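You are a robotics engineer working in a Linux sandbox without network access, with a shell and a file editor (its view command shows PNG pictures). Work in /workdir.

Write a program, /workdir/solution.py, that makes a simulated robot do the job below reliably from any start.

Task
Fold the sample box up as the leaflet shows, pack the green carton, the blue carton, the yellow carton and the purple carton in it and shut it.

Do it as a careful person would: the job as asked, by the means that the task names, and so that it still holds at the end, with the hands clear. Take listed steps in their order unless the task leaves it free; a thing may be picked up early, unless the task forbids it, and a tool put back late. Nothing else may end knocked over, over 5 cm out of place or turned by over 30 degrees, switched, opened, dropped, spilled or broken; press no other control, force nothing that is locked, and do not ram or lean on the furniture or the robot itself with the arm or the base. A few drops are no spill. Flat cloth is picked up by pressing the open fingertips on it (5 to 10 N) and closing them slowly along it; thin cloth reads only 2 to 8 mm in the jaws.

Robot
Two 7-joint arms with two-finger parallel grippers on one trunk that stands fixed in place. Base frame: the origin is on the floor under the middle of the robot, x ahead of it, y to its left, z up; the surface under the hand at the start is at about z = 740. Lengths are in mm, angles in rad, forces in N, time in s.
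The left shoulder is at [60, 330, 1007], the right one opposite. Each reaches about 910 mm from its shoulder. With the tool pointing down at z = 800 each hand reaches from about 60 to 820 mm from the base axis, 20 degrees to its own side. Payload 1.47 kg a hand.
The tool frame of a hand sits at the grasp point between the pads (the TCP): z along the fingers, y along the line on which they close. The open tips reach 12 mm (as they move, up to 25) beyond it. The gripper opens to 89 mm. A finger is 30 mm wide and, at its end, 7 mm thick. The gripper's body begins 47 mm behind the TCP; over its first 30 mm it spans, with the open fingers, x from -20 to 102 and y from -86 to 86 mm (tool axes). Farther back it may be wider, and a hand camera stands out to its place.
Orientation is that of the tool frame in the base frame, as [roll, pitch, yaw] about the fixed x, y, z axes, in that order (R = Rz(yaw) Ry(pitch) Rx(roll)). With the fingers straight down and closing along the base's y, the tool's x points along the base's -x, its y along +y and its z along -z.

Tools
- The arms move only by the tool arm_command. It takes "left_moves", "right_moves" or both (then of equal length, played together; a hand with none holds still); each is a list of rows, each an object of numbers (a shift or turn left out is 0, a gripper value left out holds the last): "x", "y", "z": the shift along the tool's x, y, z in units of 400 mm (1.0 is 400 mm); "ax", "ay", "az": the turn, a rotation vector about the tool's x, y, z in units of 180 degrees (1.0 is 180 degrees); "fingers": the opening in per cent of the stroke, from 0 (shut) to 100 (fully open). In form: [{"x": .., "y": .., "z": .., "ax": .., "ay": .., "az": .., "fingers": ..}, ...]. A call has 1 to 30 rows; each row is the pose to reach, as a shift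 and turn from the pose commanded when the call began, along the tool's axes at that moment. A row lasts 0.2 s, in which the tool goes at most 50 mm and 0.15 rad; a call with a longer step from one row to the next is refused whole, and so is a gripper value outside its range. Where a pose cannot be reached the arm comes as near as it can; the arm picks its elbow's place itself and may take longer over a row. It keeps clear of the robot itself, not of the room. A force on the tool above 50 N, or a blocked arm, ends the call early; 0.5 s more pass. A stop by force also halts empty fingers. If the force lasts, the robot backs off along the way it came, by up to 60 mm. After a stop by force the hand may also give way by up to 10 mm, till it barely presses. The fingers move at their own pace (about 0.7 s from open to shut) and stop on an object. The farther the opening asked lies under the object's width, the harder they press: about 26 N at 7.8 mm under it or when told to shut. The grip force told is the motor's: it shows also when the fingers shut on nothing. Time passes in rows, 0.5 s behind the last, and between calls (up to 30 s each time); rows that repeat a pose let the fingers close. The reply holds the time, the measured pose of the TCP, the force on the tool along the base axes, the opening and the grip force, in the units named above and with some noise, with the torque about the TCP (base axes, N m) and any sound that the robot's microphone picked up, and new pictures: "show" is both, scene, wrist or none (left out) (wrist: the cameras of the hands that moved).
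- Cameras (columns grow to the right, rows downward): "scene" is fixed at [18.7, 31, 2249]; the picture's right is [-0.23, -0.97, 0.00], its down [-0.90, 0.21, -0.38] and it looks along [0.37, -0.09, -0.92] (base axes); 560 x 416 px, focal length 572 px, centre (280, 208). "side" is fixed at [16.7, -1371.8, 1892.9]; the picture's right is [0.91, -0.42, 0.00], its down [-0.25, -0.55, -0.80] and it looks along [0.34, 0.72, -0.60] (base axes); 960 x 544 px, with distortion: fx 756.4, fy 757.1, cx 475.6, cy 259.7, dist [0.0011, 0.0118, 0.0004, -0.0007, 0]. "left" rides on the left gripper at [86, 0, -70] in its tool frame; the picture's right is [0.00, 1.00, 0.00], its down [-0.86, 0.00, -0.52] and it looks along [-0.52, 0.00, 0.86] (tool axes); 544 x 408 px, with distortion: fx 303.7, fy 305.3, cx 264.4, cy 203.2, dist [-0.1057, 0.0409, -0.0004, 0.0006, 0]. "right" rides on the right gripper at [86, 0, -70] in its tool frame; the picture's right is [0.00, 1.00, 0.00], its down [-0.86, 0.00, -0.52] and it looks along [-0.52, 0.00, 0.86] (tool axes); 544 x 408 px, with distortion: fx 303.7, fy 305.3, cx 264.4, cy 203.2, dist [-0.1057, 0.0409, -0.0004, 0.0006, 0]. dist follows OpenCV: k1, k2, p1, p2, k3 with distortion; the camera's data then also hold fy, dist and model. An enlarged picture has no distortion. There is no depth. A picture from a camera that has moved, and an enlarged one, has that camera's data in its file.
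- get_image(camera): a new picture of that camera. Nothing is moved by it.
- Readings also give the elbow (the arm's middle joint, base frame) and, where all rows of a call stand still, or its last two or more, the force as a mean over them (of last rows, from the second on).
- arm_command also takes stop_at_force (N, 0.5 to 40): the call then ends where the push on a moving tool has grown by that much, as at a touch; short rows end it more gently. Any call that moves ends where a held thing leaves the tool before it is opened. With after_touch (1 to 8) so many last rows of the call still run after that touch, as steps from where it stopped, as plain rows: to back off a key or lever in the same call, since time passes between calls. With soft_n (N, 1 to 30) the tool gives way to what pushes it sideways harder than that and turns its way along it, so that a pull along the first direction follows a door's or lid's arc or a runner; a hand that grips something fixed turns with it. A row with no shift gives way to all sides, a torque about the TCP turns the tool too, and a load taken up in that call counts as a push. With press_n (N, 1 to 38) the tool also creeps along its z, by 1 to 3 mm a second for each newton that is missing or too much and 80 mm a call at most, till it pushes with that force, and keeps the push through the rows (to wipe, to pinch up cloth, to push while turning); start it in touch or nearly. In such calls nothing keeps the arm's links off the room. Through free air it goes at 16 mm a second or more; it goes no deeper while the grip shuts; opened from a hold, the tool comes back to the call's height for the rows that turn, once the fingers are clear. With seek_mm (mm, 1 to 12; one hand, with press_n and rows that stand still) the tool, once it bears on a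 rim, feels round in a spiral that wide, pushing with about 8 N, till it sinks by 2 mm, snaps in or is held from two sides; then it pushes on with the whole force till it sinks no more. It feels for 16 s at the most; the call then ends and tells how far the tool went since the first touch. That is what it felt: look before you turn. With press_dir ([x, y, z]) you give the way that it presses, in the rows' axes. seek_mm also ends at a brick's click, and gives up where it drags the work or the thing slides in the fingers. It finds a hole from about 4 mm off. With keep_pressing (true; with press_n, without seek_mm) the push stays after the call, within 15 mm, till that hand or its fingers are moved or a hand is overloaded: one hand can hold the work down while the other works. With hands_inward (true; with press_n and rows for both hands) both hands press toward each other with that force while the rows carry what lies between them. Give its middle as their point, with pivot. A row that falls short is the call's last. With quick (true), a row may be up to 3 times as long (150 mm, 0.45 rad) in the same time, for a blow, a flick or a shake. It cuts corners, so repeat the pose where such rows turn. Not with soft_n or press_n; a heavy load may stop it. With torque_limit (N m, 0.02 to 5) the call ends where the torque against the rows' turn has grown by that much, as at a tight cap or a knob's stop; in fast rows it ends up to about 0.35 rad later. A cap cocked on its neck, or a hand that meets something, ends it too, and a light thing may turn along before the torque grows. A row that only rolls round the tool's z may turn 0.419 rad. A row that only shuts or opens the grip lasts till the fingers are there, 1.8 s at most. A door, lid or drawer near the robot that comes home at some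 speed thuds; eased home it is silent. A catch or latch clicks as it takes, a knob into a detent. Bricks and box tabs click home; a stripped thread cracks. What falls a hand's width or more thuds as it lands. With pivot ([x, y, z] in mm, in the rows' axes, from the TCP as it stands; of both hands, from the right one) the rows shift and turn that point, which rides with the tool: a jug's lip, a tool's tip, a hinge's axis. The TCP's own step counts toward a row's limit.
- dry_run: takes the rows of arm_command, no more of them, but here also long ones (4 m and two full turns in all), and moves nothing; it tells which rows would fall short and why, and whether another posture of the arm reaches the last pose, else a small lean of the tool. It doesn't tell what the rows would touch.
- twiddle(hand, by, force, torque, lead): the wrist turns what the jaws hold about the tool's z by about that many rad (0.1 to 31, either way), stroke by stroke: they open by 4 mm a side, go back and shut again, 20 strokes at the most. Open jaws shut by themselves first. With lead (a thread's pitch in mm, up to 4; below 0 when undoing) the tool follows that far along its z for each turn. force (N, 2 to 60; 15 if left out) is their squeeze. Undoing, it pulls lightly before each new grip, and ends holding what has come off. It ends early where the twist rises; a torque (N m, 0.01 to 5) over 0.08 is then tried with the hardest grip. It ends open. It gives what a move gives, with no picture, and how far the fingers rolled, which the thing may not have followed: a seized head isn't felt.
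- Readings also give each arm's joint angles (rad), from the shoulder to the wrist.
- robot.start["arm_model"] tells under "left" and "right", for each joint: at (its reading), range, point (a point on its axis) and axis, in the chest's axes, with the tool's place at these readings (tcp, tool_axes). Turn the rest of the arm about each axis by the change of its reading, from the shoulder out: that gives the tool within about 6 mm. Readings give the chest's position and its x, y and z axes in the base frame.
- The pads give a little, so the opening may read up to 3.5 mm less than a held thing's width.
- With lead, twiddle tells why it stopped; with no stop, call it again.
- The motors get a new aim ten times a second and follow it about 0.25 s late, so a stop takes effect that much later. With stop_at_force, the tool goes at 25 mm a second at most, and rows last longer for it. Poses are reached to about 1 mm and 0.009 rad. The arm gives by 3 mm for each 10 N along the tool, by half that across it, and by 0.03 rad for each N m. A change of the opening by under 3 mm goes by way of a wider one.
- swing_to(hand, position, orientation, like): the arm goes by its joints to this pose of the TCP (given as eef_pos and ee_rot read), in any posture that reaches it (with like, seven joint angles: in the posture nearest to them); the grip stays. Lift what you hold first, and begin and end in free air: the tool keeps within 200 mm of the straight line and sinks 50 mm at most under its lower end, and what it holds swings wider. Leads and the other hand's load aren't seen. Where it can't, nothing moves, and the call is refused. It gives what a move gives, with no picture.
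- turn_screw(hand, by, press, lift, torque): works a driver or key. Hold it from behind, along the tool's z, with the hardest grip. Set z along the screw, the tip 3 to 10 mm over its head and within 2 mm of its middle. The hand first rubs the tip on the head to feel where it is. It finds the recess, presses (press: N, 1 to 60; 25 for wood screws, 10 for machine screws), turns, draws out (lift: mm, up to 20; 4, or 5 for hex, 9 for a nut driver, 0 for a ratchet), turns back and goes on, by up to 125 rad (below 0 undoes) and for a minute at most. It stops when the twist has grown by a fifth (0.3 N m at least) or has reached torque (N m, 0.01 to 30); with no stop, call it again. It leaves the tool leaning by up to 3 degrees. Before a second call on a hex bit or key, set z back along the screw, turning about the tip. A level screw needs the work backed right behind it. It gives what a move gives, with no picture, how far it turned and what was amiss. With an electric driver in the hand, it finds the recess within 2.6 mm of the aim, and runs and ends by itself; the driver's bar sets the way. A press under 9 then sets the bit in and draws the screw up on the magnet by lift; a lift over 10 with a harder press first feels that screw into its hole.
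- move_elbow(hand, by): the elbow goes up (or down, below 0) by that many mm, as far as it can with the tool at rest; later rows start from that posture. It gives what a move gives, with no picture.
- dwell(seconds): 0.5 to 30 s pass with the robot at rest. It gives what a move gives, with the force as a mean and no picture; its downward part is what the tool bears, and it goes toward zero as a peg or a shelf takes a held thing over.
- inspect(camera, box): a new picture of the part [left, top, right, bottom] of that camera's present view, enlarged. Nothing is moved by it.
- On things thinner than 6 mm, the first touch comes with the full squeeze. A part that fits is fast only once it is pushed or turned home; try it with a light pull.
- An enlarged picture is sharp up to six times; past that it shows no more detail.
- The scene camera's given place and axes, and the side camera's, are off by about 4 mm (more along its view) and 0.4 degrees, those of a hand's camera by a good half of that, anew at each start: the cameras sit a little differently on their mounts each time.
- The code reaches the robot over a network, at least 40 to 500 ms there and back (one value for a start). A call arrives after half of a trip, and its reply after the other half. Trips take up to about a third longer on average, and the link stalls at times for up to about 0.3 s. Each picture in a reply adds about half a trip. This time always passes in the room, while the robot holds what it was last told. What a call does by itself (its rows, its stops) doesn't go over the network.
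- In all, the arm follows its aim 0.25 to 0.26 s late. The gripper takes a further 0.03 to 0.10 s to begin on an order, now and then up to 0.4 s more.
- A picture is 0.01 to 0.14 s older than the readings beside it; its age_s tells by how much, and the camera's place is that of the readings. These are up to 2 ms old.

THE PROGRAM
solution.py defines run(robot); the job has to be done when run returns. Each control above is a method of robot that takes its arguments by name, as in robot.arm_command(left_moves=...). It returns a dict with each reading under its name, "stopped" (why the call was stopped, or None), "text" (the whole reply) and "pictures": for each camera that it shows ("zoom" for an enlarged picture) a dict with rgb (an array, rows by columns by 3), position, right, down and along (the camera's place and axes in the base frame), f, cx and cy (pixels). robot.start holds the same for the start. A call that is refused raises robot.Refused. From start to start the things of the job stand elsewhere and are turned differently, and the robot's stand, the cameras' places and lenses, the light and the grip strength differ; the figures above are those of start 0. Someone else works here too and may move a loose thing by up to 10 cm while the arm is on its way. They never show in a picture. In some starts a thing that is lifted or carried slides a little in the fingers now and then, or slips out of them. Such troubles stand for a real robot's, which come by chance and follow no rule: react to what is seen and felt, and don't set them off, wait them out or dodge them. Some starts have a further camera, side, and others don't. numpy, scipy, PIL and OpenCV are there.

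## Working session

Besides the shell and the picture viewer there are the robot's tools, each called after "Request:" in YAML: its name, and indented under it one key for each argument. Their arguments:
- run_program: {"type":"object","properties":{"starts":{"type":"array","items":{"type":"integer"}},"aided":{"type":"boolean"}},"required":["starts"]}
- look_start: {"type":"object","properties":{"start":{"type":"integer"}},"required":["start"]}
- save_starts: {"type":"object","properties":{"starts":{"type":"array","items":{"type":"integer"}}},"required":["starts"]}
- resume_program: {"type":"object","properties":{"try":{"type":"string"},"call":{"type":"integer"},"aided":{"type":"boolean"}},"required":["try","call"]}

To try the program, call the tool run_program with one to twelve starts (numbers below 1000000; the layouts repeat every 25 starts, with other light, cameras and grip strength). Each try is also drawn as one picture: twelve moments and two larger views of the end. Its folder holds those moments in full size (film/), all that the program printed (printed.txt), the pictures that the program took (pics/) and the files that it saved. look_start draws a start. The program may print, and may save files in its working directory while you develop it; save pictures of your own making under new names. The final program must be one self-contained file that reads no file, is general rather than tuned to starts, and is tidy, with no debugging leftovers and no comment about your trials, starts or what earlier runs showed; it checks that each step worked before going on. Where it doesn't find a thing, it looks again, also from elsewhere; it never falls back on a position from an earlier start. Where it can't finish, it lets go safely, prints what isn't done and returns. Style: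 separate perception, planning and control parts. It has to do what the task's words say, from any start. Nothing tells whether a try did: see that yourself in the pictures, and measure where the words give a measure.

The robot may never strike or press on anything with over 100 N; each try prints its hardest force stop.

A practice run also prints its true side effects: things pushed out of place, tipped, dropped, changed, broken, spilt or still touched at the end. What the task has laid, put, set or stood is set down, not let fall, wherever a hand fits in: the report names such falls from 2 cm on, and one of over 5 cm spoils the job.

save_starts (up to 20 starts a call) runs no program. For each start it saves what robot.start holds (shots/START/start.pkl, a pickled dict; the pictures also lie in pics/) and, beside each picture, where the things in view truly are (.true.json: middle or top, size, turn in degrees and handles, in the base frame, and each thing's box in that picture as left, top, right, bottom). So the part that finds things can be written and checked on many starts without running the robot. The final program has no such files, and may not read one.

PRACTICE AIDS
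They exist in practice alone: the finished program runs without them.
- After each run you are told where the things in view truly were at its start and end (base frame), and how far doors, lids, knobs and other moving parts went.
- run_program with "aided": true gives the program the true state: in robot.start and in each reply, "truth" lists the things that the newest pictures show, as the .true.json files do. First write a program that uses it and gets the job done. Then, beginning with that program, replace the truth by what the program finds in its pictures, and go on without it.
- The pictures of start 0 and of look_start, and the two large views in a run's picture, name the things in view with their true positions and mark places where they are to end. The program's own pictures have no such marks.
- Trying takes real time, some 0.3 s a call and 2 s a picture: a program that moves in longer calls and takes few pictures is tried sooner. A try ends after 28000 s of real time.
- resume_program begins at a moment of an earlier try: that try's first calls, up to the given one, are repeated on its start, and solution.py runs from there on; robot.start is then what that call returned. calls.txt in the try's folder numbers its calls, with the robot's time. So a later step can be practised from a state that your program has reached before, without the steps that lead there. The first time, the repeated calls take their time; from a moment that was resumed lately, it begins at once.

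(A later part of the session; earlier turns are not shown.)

```bash
cd /workdir && cat dev/sk.py | head -250
```

```text
def home(g):
    for h in HANDS:
        g.swing(h,Pose((400,-SIGN[h]*330,950),tool_axes((0,0,-1),(1,0,0))))
def lean(d,deg,cam):
    """fingers down, the wrist leaning toward d"""
    return tool_axes(-unit(d)*sind(deg)-vec(0,0,cosd(deg)),cam)
def sync(g,*hands):
    for h in hands: g.aim[h]=g.pose(h)
def up(g,h,z=100):
    p=g.aim[h]; g.move({h:p.shifted(0,0,TABLE_Z+z-p.p[2])},rest=1); sync(g,h)
def hold(g,B,s,at,deg=22,cam=(0,1,0),N=24):
    h=HAND_AT[s]; A=lean((s,0,0),deg,cam)
    g.move({h:[B.tip((at[0],at[1],90),A,0),B.tip((at[0],at[1],12),A,0)]},rest=1); sync(g,h)
    g.move({h:B.tip((at[0],at[1],3),A,0)},step=5)
    g.move({h:B.tip((at[0]+s*0.1*N,at[1]-0.2*N,3),A,0)},step=1,rest=4,press_n=N,press_dir=(-g.aim[h].R[2]).tolist(),keep_pressing=True)
    g.st(B,'hold',h)
def blend(A,B,k):
    c=(1-k)*A.to_base((0,47,0))+k*B.to_base((0,47,0)); return centred(c,A.yaw+k*wrap(B.yaw-A.yaw))
def centred(c,yaw):
    o=vec(c[0],c[1],0)-rot_z(yaw)@vec(0,47,0); return Frame(o[0],o[1],yaw)
def carry(g,B,C,grips):
    """grips: hand->(edge point, outward direction)"""
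    ahead=blend(B,C,0.5).R.T@vec(1,0,0)
    def T(F,h,d,z):
        p,out=vec(*grips[h][0],0),vec(*grips[h][1],0); cam=np.cross(out,(0,0,1)); cam*=np.sign(cam@ahead)
        return F.tip(p+out*d+vec(0,0,z),lean(out,4,cam),60,out)
    g.move({h:[T(B,h,12,90),T(B,h,12,8)] for h in grips},rest=1); sync(g,*grips)
    g.move({h:[T(B,h,12,0),T(B,h,-6,0)] for h in grips},step=4,rest=1)
    for h in grips: g.st(B,'squeeze',h,(*grips[h][1],0))
    g.move({h:[T(blend(B,C,k),h,-6,2) for k in np.linspace(0,1,13)]+[T(C,h,-6,0.5)] for h in grips},step=20)
    for h in grips: g.st(C,'there',h,(*grips[h][1],0))
    g.move({h:[T(C,h,1,0.5),T(C,h,10,1),T(C,h,10,90)] for h in grips},step=25)
    g.pic('scene'); t=g.truth['sample box']; print('want',C.x,C.y,C.yaw,'got',t['centre'],t['yaw'])
def side(g,B,s,final=176):
    h=HAND_AT[s]; A=lean((s,0,0),6,(0,1,0)); w=45
    T=lambda x,z:B.tip((s*x,0,z),A,w,(s,0,0))
    g.move({h:[T(150,80),T(150,8)]},rest=1); sync(g,h)
    g.move({h:[T(150,-0.3),T(130,-0.3)]},step=4,rest=1)
    g.st(B,'edge',h,(s,0,0))
    g.move({h:[T(130-35*(1-cosd(a)),35*sind(a)-3*sind(a)**2) for a in range(4,57,4)]},step=4)
    g.st(B,'lift',h,(s,0,0))
    g.move({h:[T(135,27),T(148,22),T(148,3),T(138,3)]+[T(106.5+29*cosd(a)+1.5*sind(a),1.5+29*sind(a)-1.5*cosd(a)) for a in np.linspace(22,final,16)]},step=8)
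    g.take(g.robot.dwell(seconds=6))
    g.st(B,'over',h,(s,0,0)); g.look(B,' ',at=(s*100,0,20),half=120)
    g.move({h:[T(84,22),T(100,31),T(120,32),T(125,60)]},step=12)
def ear(g,B,s,e,gap=11):
    h=HAND_AT[s]; A=lean((s,0,0),0,(0,1,0)); z=9
    T=lambda x,y,z=z,w=32:B.tip((s*x,e*y,z),A,w,(-s,0,0))
    g.move({h:[T(158,90,60),T(158,90)]},step=25)
    g.move({h:[T(125,95),T(105,95),T(92,88),T(82,76),T(77,66),T(77,26)]},step=9)
    g.st(B,'ear',h,(-s,0,0))
    while g.move({h:[T(109-w,26,z,w) for w in np.linspace(32,gap,5)[1:]]},rest=2): sync(g,h)
    g.st(B,'pinch',h,(-s,0,0))
    g.look(B,'  ear in',at=(s*100,e*40,20),half=120)
    g.move({h:[T(109-w,26,z,w) for w in np.linspace(gap,32,5)[1:]]+[T(77,26,60)]},step=15)
def unhold(g,B,s,N=24,z=110):
    h=HAND_AT[s]; p=g.aim[h].shifted(B.R@vec(-s*0.1*N,0.2*N,0.58*N))
    g.move({h:p},step=5); up(g,h,z+14)
def front1(g,B,X=58):
    h='right'
    def T(y,z,deg=15): return B.tip((X,y,z),lean((0,-1,0),deg,(0,1,0)),0,corner=(0,1,0))
    g.move({h:[T(-155,90),T(-155,20)]},rest=1); sync(g,h)
    for path in ([T(-146,-18),T(-131,-18)],[T(-129,-4),T(-126,9),T(-121,20),T(-113,31),T(-102,41),T(-88,49),T(-74,55,10),T(-58,59,5)],
                 [T(-45,58,0),T(-35,51,0)],[T(-29,43,0),T(-27,37,0)]):
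        g.move({h:path},step=7,rest=1)
        g.st(B,'raise',h); g.look(B,'  ',at=(0,-60,25),half=160)
    g.move({h:[T(-30,50,0),T(-45,66,0),T(-75,72,0),T(-90,100,0)]},step=15)
    g.look(B,'  rest',at=(0,-60,25),half=160)
def front2(g,B,X=50):
    h='right'
    def T(y,z,w=50,deg=28): return B.tip((X,y,z),lean((0,-1,0),deg,(-1,0,0)),w,(0,1,0))
    g.move({'left':g.aim['left'].shifted(B.R@vec(-1,3,0))},step=1,rest=4,press_n=36,press_dir=(-g.aim['left'].R[2]).tolist(),keep_pressing=True)
    g.move({h:[T(-100,110),T(-100,62)]},rest=1); sync(g,h)
    for path in ([T(-75,66),T(-56,66),T(-40,60),T(-29,50),T(-24,38,46,22),T(-24,29,44,10),T(-26,20,44,-2),T(-30,11,42,-15),T(-35,5,38,-15)],[T(-58,9,0,-15)],[T(-62,10,0,-15)],[T(-66,11,0,-15)],[T(-70,12,0,-15)],[T(-56,9,0,0)]):
        g.move({h:path},step=5,rest=2)
        g.st(B,'roll',h,(0,1,0)); print(g.reading['right_grip_force']); g.look(B,'  ',at=(0,-60,25),half=160)
    g.move({h:[T(-45,10,22,0),T(-45,70,22,0)]},step=15)
    g.look(B,'  done',at=(0,-50,20),half=160)
def hold2(g,B,h,at,A,N=24,z0=90):
    out=-A[:,2]*vec(1,1,0)
    g.move({h:[B.tip((*at,z0),A,0),B.tip((*at,16),A,0)]},rest=1); sync(g,h)
    z=3+15*abs(A[2,0])*0.6
    g.move({h:B.tip((*at,z),A,0)},step=5)
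    g.move({h:B.tip(vec(*at,z)+N*(0.27*out+vec(0,-0.17,0)),A,0)},step=1,rest=4,press_n=N,press_dir=(-g.aim[h].R[2]).tolist(),keep_pressing=True)
    g.st(B,'hold',h)
def unhold2(g,B,h,z=110):
    N=g.force(h)[2]; out=-(B.R.T@g.aim[h].R[:,2])*vec(1,1,0)
    g.move({h:g.aim[h].shifted(B.R@(N*(vec(0,0.17,0.58)-0.27*out)))},step=5); up(g,h,z+14)
def seat(g,B):
    h='right'; A=lean((0,-1,0),0,(-1,0,0))
    g.move({h:[B.tip((50,-54,70),A,0),B.tip((50,-54,45),A,0)]},rest=1); sync(g,h)
    g.move({h:B.tip((50,-54,25),A,0)},step=4,rest=2); g.st(B,'seat',h); g.look(B,' ')
    g.move({h:B.tip((50,-54,110),A,0)}); g.look(B,' seated')
def chain(g,B,X=55):
    h='right'; out=vec(0,1,0)
    def T(a,r,dz=0,w=50,deg=5): return B.tip((X,59+r*cosd(a),r*sind(a)+dz),lean(out,deg,(1,0,0)),w,out)
    g.move({h:[B.tip((X+60,100,120),lean(out,0,(0.5,1,0)),50),T(0,180,90),T(0,180,8)]},rest=1); sync(g,h)
    g.move({h:[T(0,180,-0.3),T(0,162,-0.3)]},step=4,rest=1); g.st(B,'edge',h,out)
    g.move({h:[T(a,162+a/20,a/12) for a in np.linspace(0,36,10)[1:]]},step=8,rest=1); g.st(B,'lift',h,out); g.look(B,' ',at=(0,120,40))
    g.move({h:[T(32,185),T(15,195),T(5,190)]},step=25); g.look(B,' rest',at=(0,120,40))
    g.move({h:[T(a,168,-18,deg=5*(1-a/100)) for a in np.linspace(12,99,12)]},step=15,rest=1); g.st(B,'up',h,out); g.look(B,' ',at=(0,100,80))
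def flap1(g,B,X=55):
    h='right'
    def T(a,lam,w=0):
        A=lean((0,-1,0),lam,(1,0,0)); return B.tip(vec(X,59+142.5*cosd(a),1.5+142.5*sind(a))-7*A[:,2],A,w)
    g.move({h:[T(99+8,0,40),T(99+4,0,20),T(99,0,0)]},rest=3); g.st(B,'pinch',h); g.look(B,' ',at=(0,100,80))
    g.move({h:[T(a,25*(1-a/99)) for a in np.linspace(99,50,6)[1:]]},step=15,rest=1); g.st(B,'half',h); g.look(B,' ',at=(0,100,80))
    g.move({h:[T(a,25*(1-a/99)) for a in np.linspace(50,0,6)[1:]]},step=15,rest=1); g.st(B,'down',h); g.look(B,' ',at=(0,130,30))
def over(g,B,h,hinge,out,r,a0,a1,cam,wait=6):
    out=vec(out); A=lean(out,6,cam)
    T=lambda d,z:B.tip(vec(*hinge,0)+out*d+vec(0,0,z),A,45,out)
    g.move({h:[T(r+14,40),T(r+14,3),T(r+3,3)]+[T(r*cosd(a)+1.5*sind(a),1.5+r*sind(a)-1.5*cosd(a)) for a in np.linspace(a0,a1,16)]},step=8)
    g.take(g.robot.dwell(seconds=wait))
    g.st(B,'over',h,out); g.look(B,' ',at=(*hinge,20),half=150)
    g.move({h:[T(-0.8*r,0.8*r),T(-0.3*r,1.2*r),T(0.5*r,1.3*r),T(r,70)]},step=12)
def pry(g,B,h,hinge,out,L,cam,push=11.5):
    out=vec(out); A=lean(out,6,cam)
    T=lambda d,z:B.tip(vec(*hinge,0)+out*d+vec(0,0,z),A,45,out)
    g.move({h:[T(L+9,80),T(L+9,8)]},rest=1); sync(g,h)
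    g.move({h:[T(L+9,-0.3),T(L-push,-0.3)]},step=4,rest=1)
    g.st(B,'edge',h,out)
    g.move({h:[T(L*cosd(a)-push,L*sind(a)-3*sind(a)**2) for a in range(4,57,4)]},step=4)
    g.st(B,'lift',h,out)
    g.move({h:[T(L-6,0.77*L)]},step=8)
def wing(g,B,s,final=170):
    h=HAND_AT[s]
    pry(g,B,h,(s*102,155),(s,0,0),27,(0,1,0),12.5)
    over(g,B,h,(s*102,155),(s,0,0),22,22,final,(0,1,0))
def chain2(g,B,s=1,push=9):
    h=HAND_AT[s]; out=vec(s*sind(12),cosd(12),0); cam=vec(s*cosd(12),-sind(12),0); r=134.5
    def Q(x,y,z,deg=0): return B.tip((s*x,y,z),lean(out,deg,cam),50,out,(-s,0,0))
    def T(a,p,dz=0): return Q(109.5-0.25*max(p,0),59+r*cosd(a)-p,r*sind(a)+dz,6*max(0,1-a/50))
    g.move({h:[T(0,-9,90),T(0,-9,8)]},rest=1); sync(g,h)
    g.move({h:[T(0,-9,-1.5),T(0,push,-1.5)]},step=4,rest=1); g.st(B,'edge',h,out)
    P=lambda a:T(a,push*(1-a/100),-18*(a/90)**2)
    g.move({h:[P(a) for a in (1,3,6,10,15,20,26,32,38,44,50,58,66,74,82)]},step=20,rest=2); g.look(B,' lifted',at=(0,100,80))
    g.move({h:[Q(110,130,95),Q(112,160,80),Q(185,165,85)]},step=35); g.look(B,' rest',at=(0,100,80))
def behind(B,y,z,deg=12,x=92):
    A=rot((1,0,0),-deg)@lean((1,0,0),12,(0,1,0))
    return B.tip((x,y,z),A,86,(-1,0,0),(0,-1,0))
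def backwall(g,B,y0=180):
    h='right'; T=lambda *a,**k:behind(B,*a,**k)
    g.move({h:[T(y0,110,0,170),T(y0,23,0,170)]},rest=1); sync(g,h)
    g.move({h:[T(y0,23,0),T(130,23,12),T(100,23,20)]},step=25,rest=1); g.st(B,'behind',h,(-1,0,0)); g.look(B,' ',at=(0,100,80))
    g.move({h:[T(92,25,20),T(83,33,20),T(69,39,16),T(54,40,12)]},step=8,rest=10); g.st(B,'wall',h,(-1,0,0)); g.look(B,' ',at=(0,100,80))
    g.move({h:[T(90,30,20),T(150,30,10),T(160,30,0,170),T(160,150,0,170)]},step=35); g.look(B,' rest',at=(0,100,80))
def flap1(g,B,X=70):
    h='right'; out=vec(0,1,0)
    Q=lambda y,z,w,x=X:B.tip((x,y,z),lean(out,0,(1,0,0)),w,out)
    g.move({h:[Q(190,185,85,170),Q(190,185,85),Q(190,110,85)]},rest=1); sync(g,h)
    g.move({h:[Q(150,112,85),Q(110,120,85),Q(80,128,85),Q(62,132,85)]},step=25,rest=1); g.look(B,' upright',at=(0,100,80))
    g.move({h:[Q(62,132,w) for w in (60,40,20,8,0)]},rest=3); g.st(B,'pinch',h); g.look(B,' ',at=(0,100,80))
    def F(a):
        r=141-17*sind(a)**2; return Q(59+r*cosd(a),9+r*sind(a),0)
    g.move({h:[F(a) for a in np.linspace(88,0,9)[1:]]},step=30,rest=1); g.st(B,'down',h); g.look(B,' ',at=(0,130,30))
def flap2(g,B,X=70):
    h='right'; out=vec(0,1,0)
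    T=lambda a,w=45,r=22,deg=6,x=35:B.tip((x,202.1+r*cosd(a)+1.5*sind(a),1.5+r*sind(a)-1.5*cosd(a)),lean(out,deg,(1,0,0)),w,out)
    g.move({h:[T(90,15,8,0,X),T(90,30,14,0,X),T(90,45,18,0,X),T(90,45,18,6)]},step=15)
    g.move({h:[T(a) for a in np.linspace(100,195,10)]},step=8)
    g.take(g.robot.dwell(seconds=6))
    g.st(B,'over',h,out); g.look(B,' ',at=(0,200,20),half=150)
    g.move({h:[T(135,r=25),T(100,r=28),T(70,r=32),T(80,r=70)]},step=12); g.look(B,' rest',at=(0,200,20),half=150)
def raise2(g,B,X=60):
    h='right'; out=vec(0,1,0)
    def T(a,p,dz=0): return B.tip((X,60.5+141*cosd(a)-p,1.5+141*sind(a)-14+dz),lean(out,6*max(0,1-a/50),(1,0,0)),80,out)
    g.move({h:[T(11,-12,80),T(11,-12)]},rest=1); sync(g,h)
    g.move({h:[T(11,7)]},step=5); g.st(B,'edge',h,out)
    g.move({h:[T(a,8*(1-a/150),-6*a/90) for a in (14,19,25,32,40,48,56,64,72,80,86)]},step=22,rest=5); g.st(B,'up',h,out); g.look(B,' ',at=(0,100,80))
    g.move({h:[T(70,0),T(55,0),T(40,-15),T(40,-15,90)]},step=35); g.look(B,' rest',at=(0,100,80))
def pack(g,B,name,X):
    t=g.truth[name+' carton']; c=vec(*t['centre']); h='left' if c[1]>B.y else 'right'
    cam=rot_z(t['yaw'])[:,0]; cam=cam*np.sign(cam@(c-vec(60,-SIGN[h]*330,0)))
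    R=tool_axes((0,0,-1),cam); P=lambda z,w:Pose((c[0],c[1],TABLE_Z+z+tip_reach(70)),R,w)
    g.move({h:[P(150,88),P(40,88)]},rest=1); sync(g,h)
    g.move({h:[P(7,88),P(7,62)]},step=20,rest=3); print(name,'w',g.width(h))
    g.move({h:P(150,62)},rest=3,carrying=True); print(' weight',g.force(h))
    A=lean((1,0,0),0,(np.sign((B.R.T@cam)[0]),0,0))
    T=lambda z,w:B.tip((X,2,z),A,70).opened(w)
    g.move({h:[T(150,62),T(50,62)]},carrying=True,rest=1); 
    g.move({h:[T(10,62)]},step=12,rest=1,carrying=True); g.st(B,' set',h)
    g.move({h:[T(10,75),T(10,75),T(50,75),T(150,75)]},step=25)
    g.move({h:B.tip((SIGN[h]*260,-20,170),A,75)})
    g.look(B,' packed',cam='scene',at=(0,30,30)); print(' ',B.from_base(g.truth[name+' carton']['centre']))
def stop(g,B,X=38):
    S=lambda y,z=24:B.tip((X,y,z),lean((0,-1,0),15,(0,-1,0)),84,corner=(0,1,0))
    g.move({'left':[B.tip((-200,-20,170),lean((1,0,0),0,(0,1,0)),84),B.tip((-120,-60,150),lean((1,0,0),0,(1,0,0)),84),S(-70,100),S(-70)]},rest=1); sync(g,'left')
    g.move({'left':S(-60.5)},step=4)
def close(g,B):
    h='right'; T=lambda *a,**k:behind(B,*a,**k); y0=160
    g.move({h:[T(y0,150,0,170),T(y0,23,0,170)]},rest=1); sync(g,h)
    stop(g,B)
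    g.move({h:[T(y0,23,0),T(125,23,12),T(100,23,20)]},step=25,rest=1); g.st(B,'behind',h,(-1,0,0)); g.look(B,' ',at=(0,50,60))
    for path in ([T(92,25,20),T(83,33,20),T(69,39,16),T(54,42,12)],[T(45,52,8)],[T(36,50,4)],[T(31,43,0)],[T(28,36,0)],[T(26,28,0)]):
        g.move({h:path},step=6,rest=1); g.st(B,'lid',h,(-1,0,0)); g.look(B,' ',at=(0,20,40),half=170)
HELD={}
def press(g,B,h,at,A,N=24,z0=110,z=3):
    out=-A[:,2]*vec(1,1,0); z=z+15*abs(A[2,0])*0.6
    g.move({h:[B.tip((*at,z0),A,0),B.tip((*at,z+11),A,0)]},rest=1); sync(g,h)
    P=lambda n:B.tip(vec(*at,z)+n*(0.27*out+vec(0,-0.17,-0.58)),A,0)
    g.move({h:[P(0),P(0.7*N)]},step=5,rest=2); f=g.force(h)[2]
    n=0.7*N+(N-f)*min(1.3,0.7*N/max(f,1))
    g.move({h:P(n)},step=4,rest=2); HELD[h]=P(-3)
    g.st(B,'hold',h); print('  n',n,'defl',g.pose(h).p-g.aim[h].p,'F',g.force(h),'q',np.round(g.reading[h+'_joint angles'],3).tolist())
def release(g,B,h,z=110):
    g.move({h:HELD[h]},step=6); up(g,h,z+14)
def shut(g,B,X=45):
    h='right'; out=vec(0,1,0); AL=lean((-1,0,0),15,(-1,0,0))
    press(g,B,'left',(-60,-56),AL,14,110,36.5); g.look(B,'held')
    def T(a,p,dz=0): return B.tip((X,60.5+141*cosd(a)-p,1.5+141*sind(a)-14+dz),lean(out,6*max(0,1-a/50),(1,0,0)),70,out)
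    def U(a,r=88): return B.tip((X,59+r*cosd(a)+1.5*sind(a),36.5+r*sind(a)-1.5*cosd(a)),lean(out,0,(1,0,0)),70,out)
    g.move({h:[T(16,-16,90),T(16,-16)]},rest=1); sync(g,h)
    g.move({h:[T(16,7)]},step=5); g.st(B,'edge',h,out)
    g.move({h:[T(a,8*(1-a/150),-6*a/90) for a in (20,25,32,40,48,56,64,72,80,86)]},step=22,rest=1); g.st(B,'up',h,out); g.look(B,' ',at=(0,100,80))
    g.move({h:[U(a) for a in (100,110,120)]},step=15,rest=1); g.st(B,'120',h,out); g.look(B,' ',at=(0,30,60))
    g.move({h:[U(a) for a in (128,135)]},step=15,rest=1); g.st(B,'135',h,out); g.look(B,' ',at=(0,30,60))
    g.move({'left':[HELD['left'],HELD['left'].shifted(B.R@vec(-10,-15,15))]},step=6); g.move({'left':g.aim['left'].shifted(B.R@vec(-120,-20,60))})
    for a in (150,160,168,174,180,184):
        g.move({h:U(a)},step=6,rest=1); g.st(B,str(a),h,out); g.look(B,' ',at=(0,0,40),half=170)
    g.take(g.robot.dwell(seconds=10))
    for a in (180,175,165,150):
        g.move({h:U(a)},step=4,rest=2); g.st(B,str(a),h,out); g.look(B,' ',at=(0,0,40),half=170)
def flap2(g,B,X=70):
    h='right'; out=vec(0,1,0)
    T=lambda a,w=45,r=22,deg=6,x=35:B.tip((x,202.1+r*cosd(a)+1.5*sind(a),1.5+r*sind(a)-1.5*cosd(a)),lean(out,deg,(1,0,0)),w,out)
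    g.move({h:g.aim[h].opened(14)})
    g.move({h:[T(90,15,8,0,X),T(90,30,14,0,X),T(90,45,18,0,X),T(90,45,18,6)]},step=15)
    g.move({h:[T(a) for a in np.linspace(100,195,10)]},step=8)
    g.take(g.robot.dwell(seconds=6))
    g.st(B,'over',h,out); g.look(B,' ',at=(0,200,20),half=150)
    g.move({h:[T(135,r=25),T(100,r=28),T(70,r=32),T(80,r=70)]},step=12); g.look(B,' rest',at=(0,200,20),half=150)
def pack(g,B,name,X,Y):
    t=g.truth[name+' carton']; c=vec(*t['centre']); h='left' if c[1]>B.y else 'right'
    cam=rot_z(t['yaw'])[:,0]; cam=cam*np.sign(cam[0])
    R=tool_axes((0,0,-1),cam); P=lambda z,w:Pose((c[0],c[1],TABLE_Z+z-tip_reach(70)*-1),R,w)
    g.move({h:[P(150,88),P(40,88)]},rest=1); sync(g,h)
    g.move({h:[P(9,88),P(9,62)]},step=20,rest=3); print(name,'w',g.width(h))
    g.move({h:P(150,62)},rest=3,carrying=True); print(' weight',g.force(h))
    A=lean((1,0,0),0,(0,1,0))
    T=lambda z,w:B.tip((X,Y,z),A,70).opened(w)
    g.move({h:[T(150,62),T(50,62)]},carrying=True,rest=1); 
    g.move({h:[T(12,62)]},step=12,rest=1,carrying=True); g.st(B,' set',h)
    g.move({h:T(12,76)})
    g.move({h:[T(50,76),T(150,76)]},step=25)
    g.move({h:B.tip((SIGN[h]*260,-20,170),A,76)})
    g.look(B,' packed',cam='scene',at=(0,30,30)); print(' ',B.from_base(g.truth[name+' carton']['centre']))
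def shut(g,B,X=0):
    h='right'; out=vec(0,1,0)
    def T(a,p,dz=0): return B.tip((X,60.5+141*cosd(a)-p,1.5+141*sind(a)-14+dz),lean(out,6*max(0,1-a/50),(1,0,0)),70,out)
```

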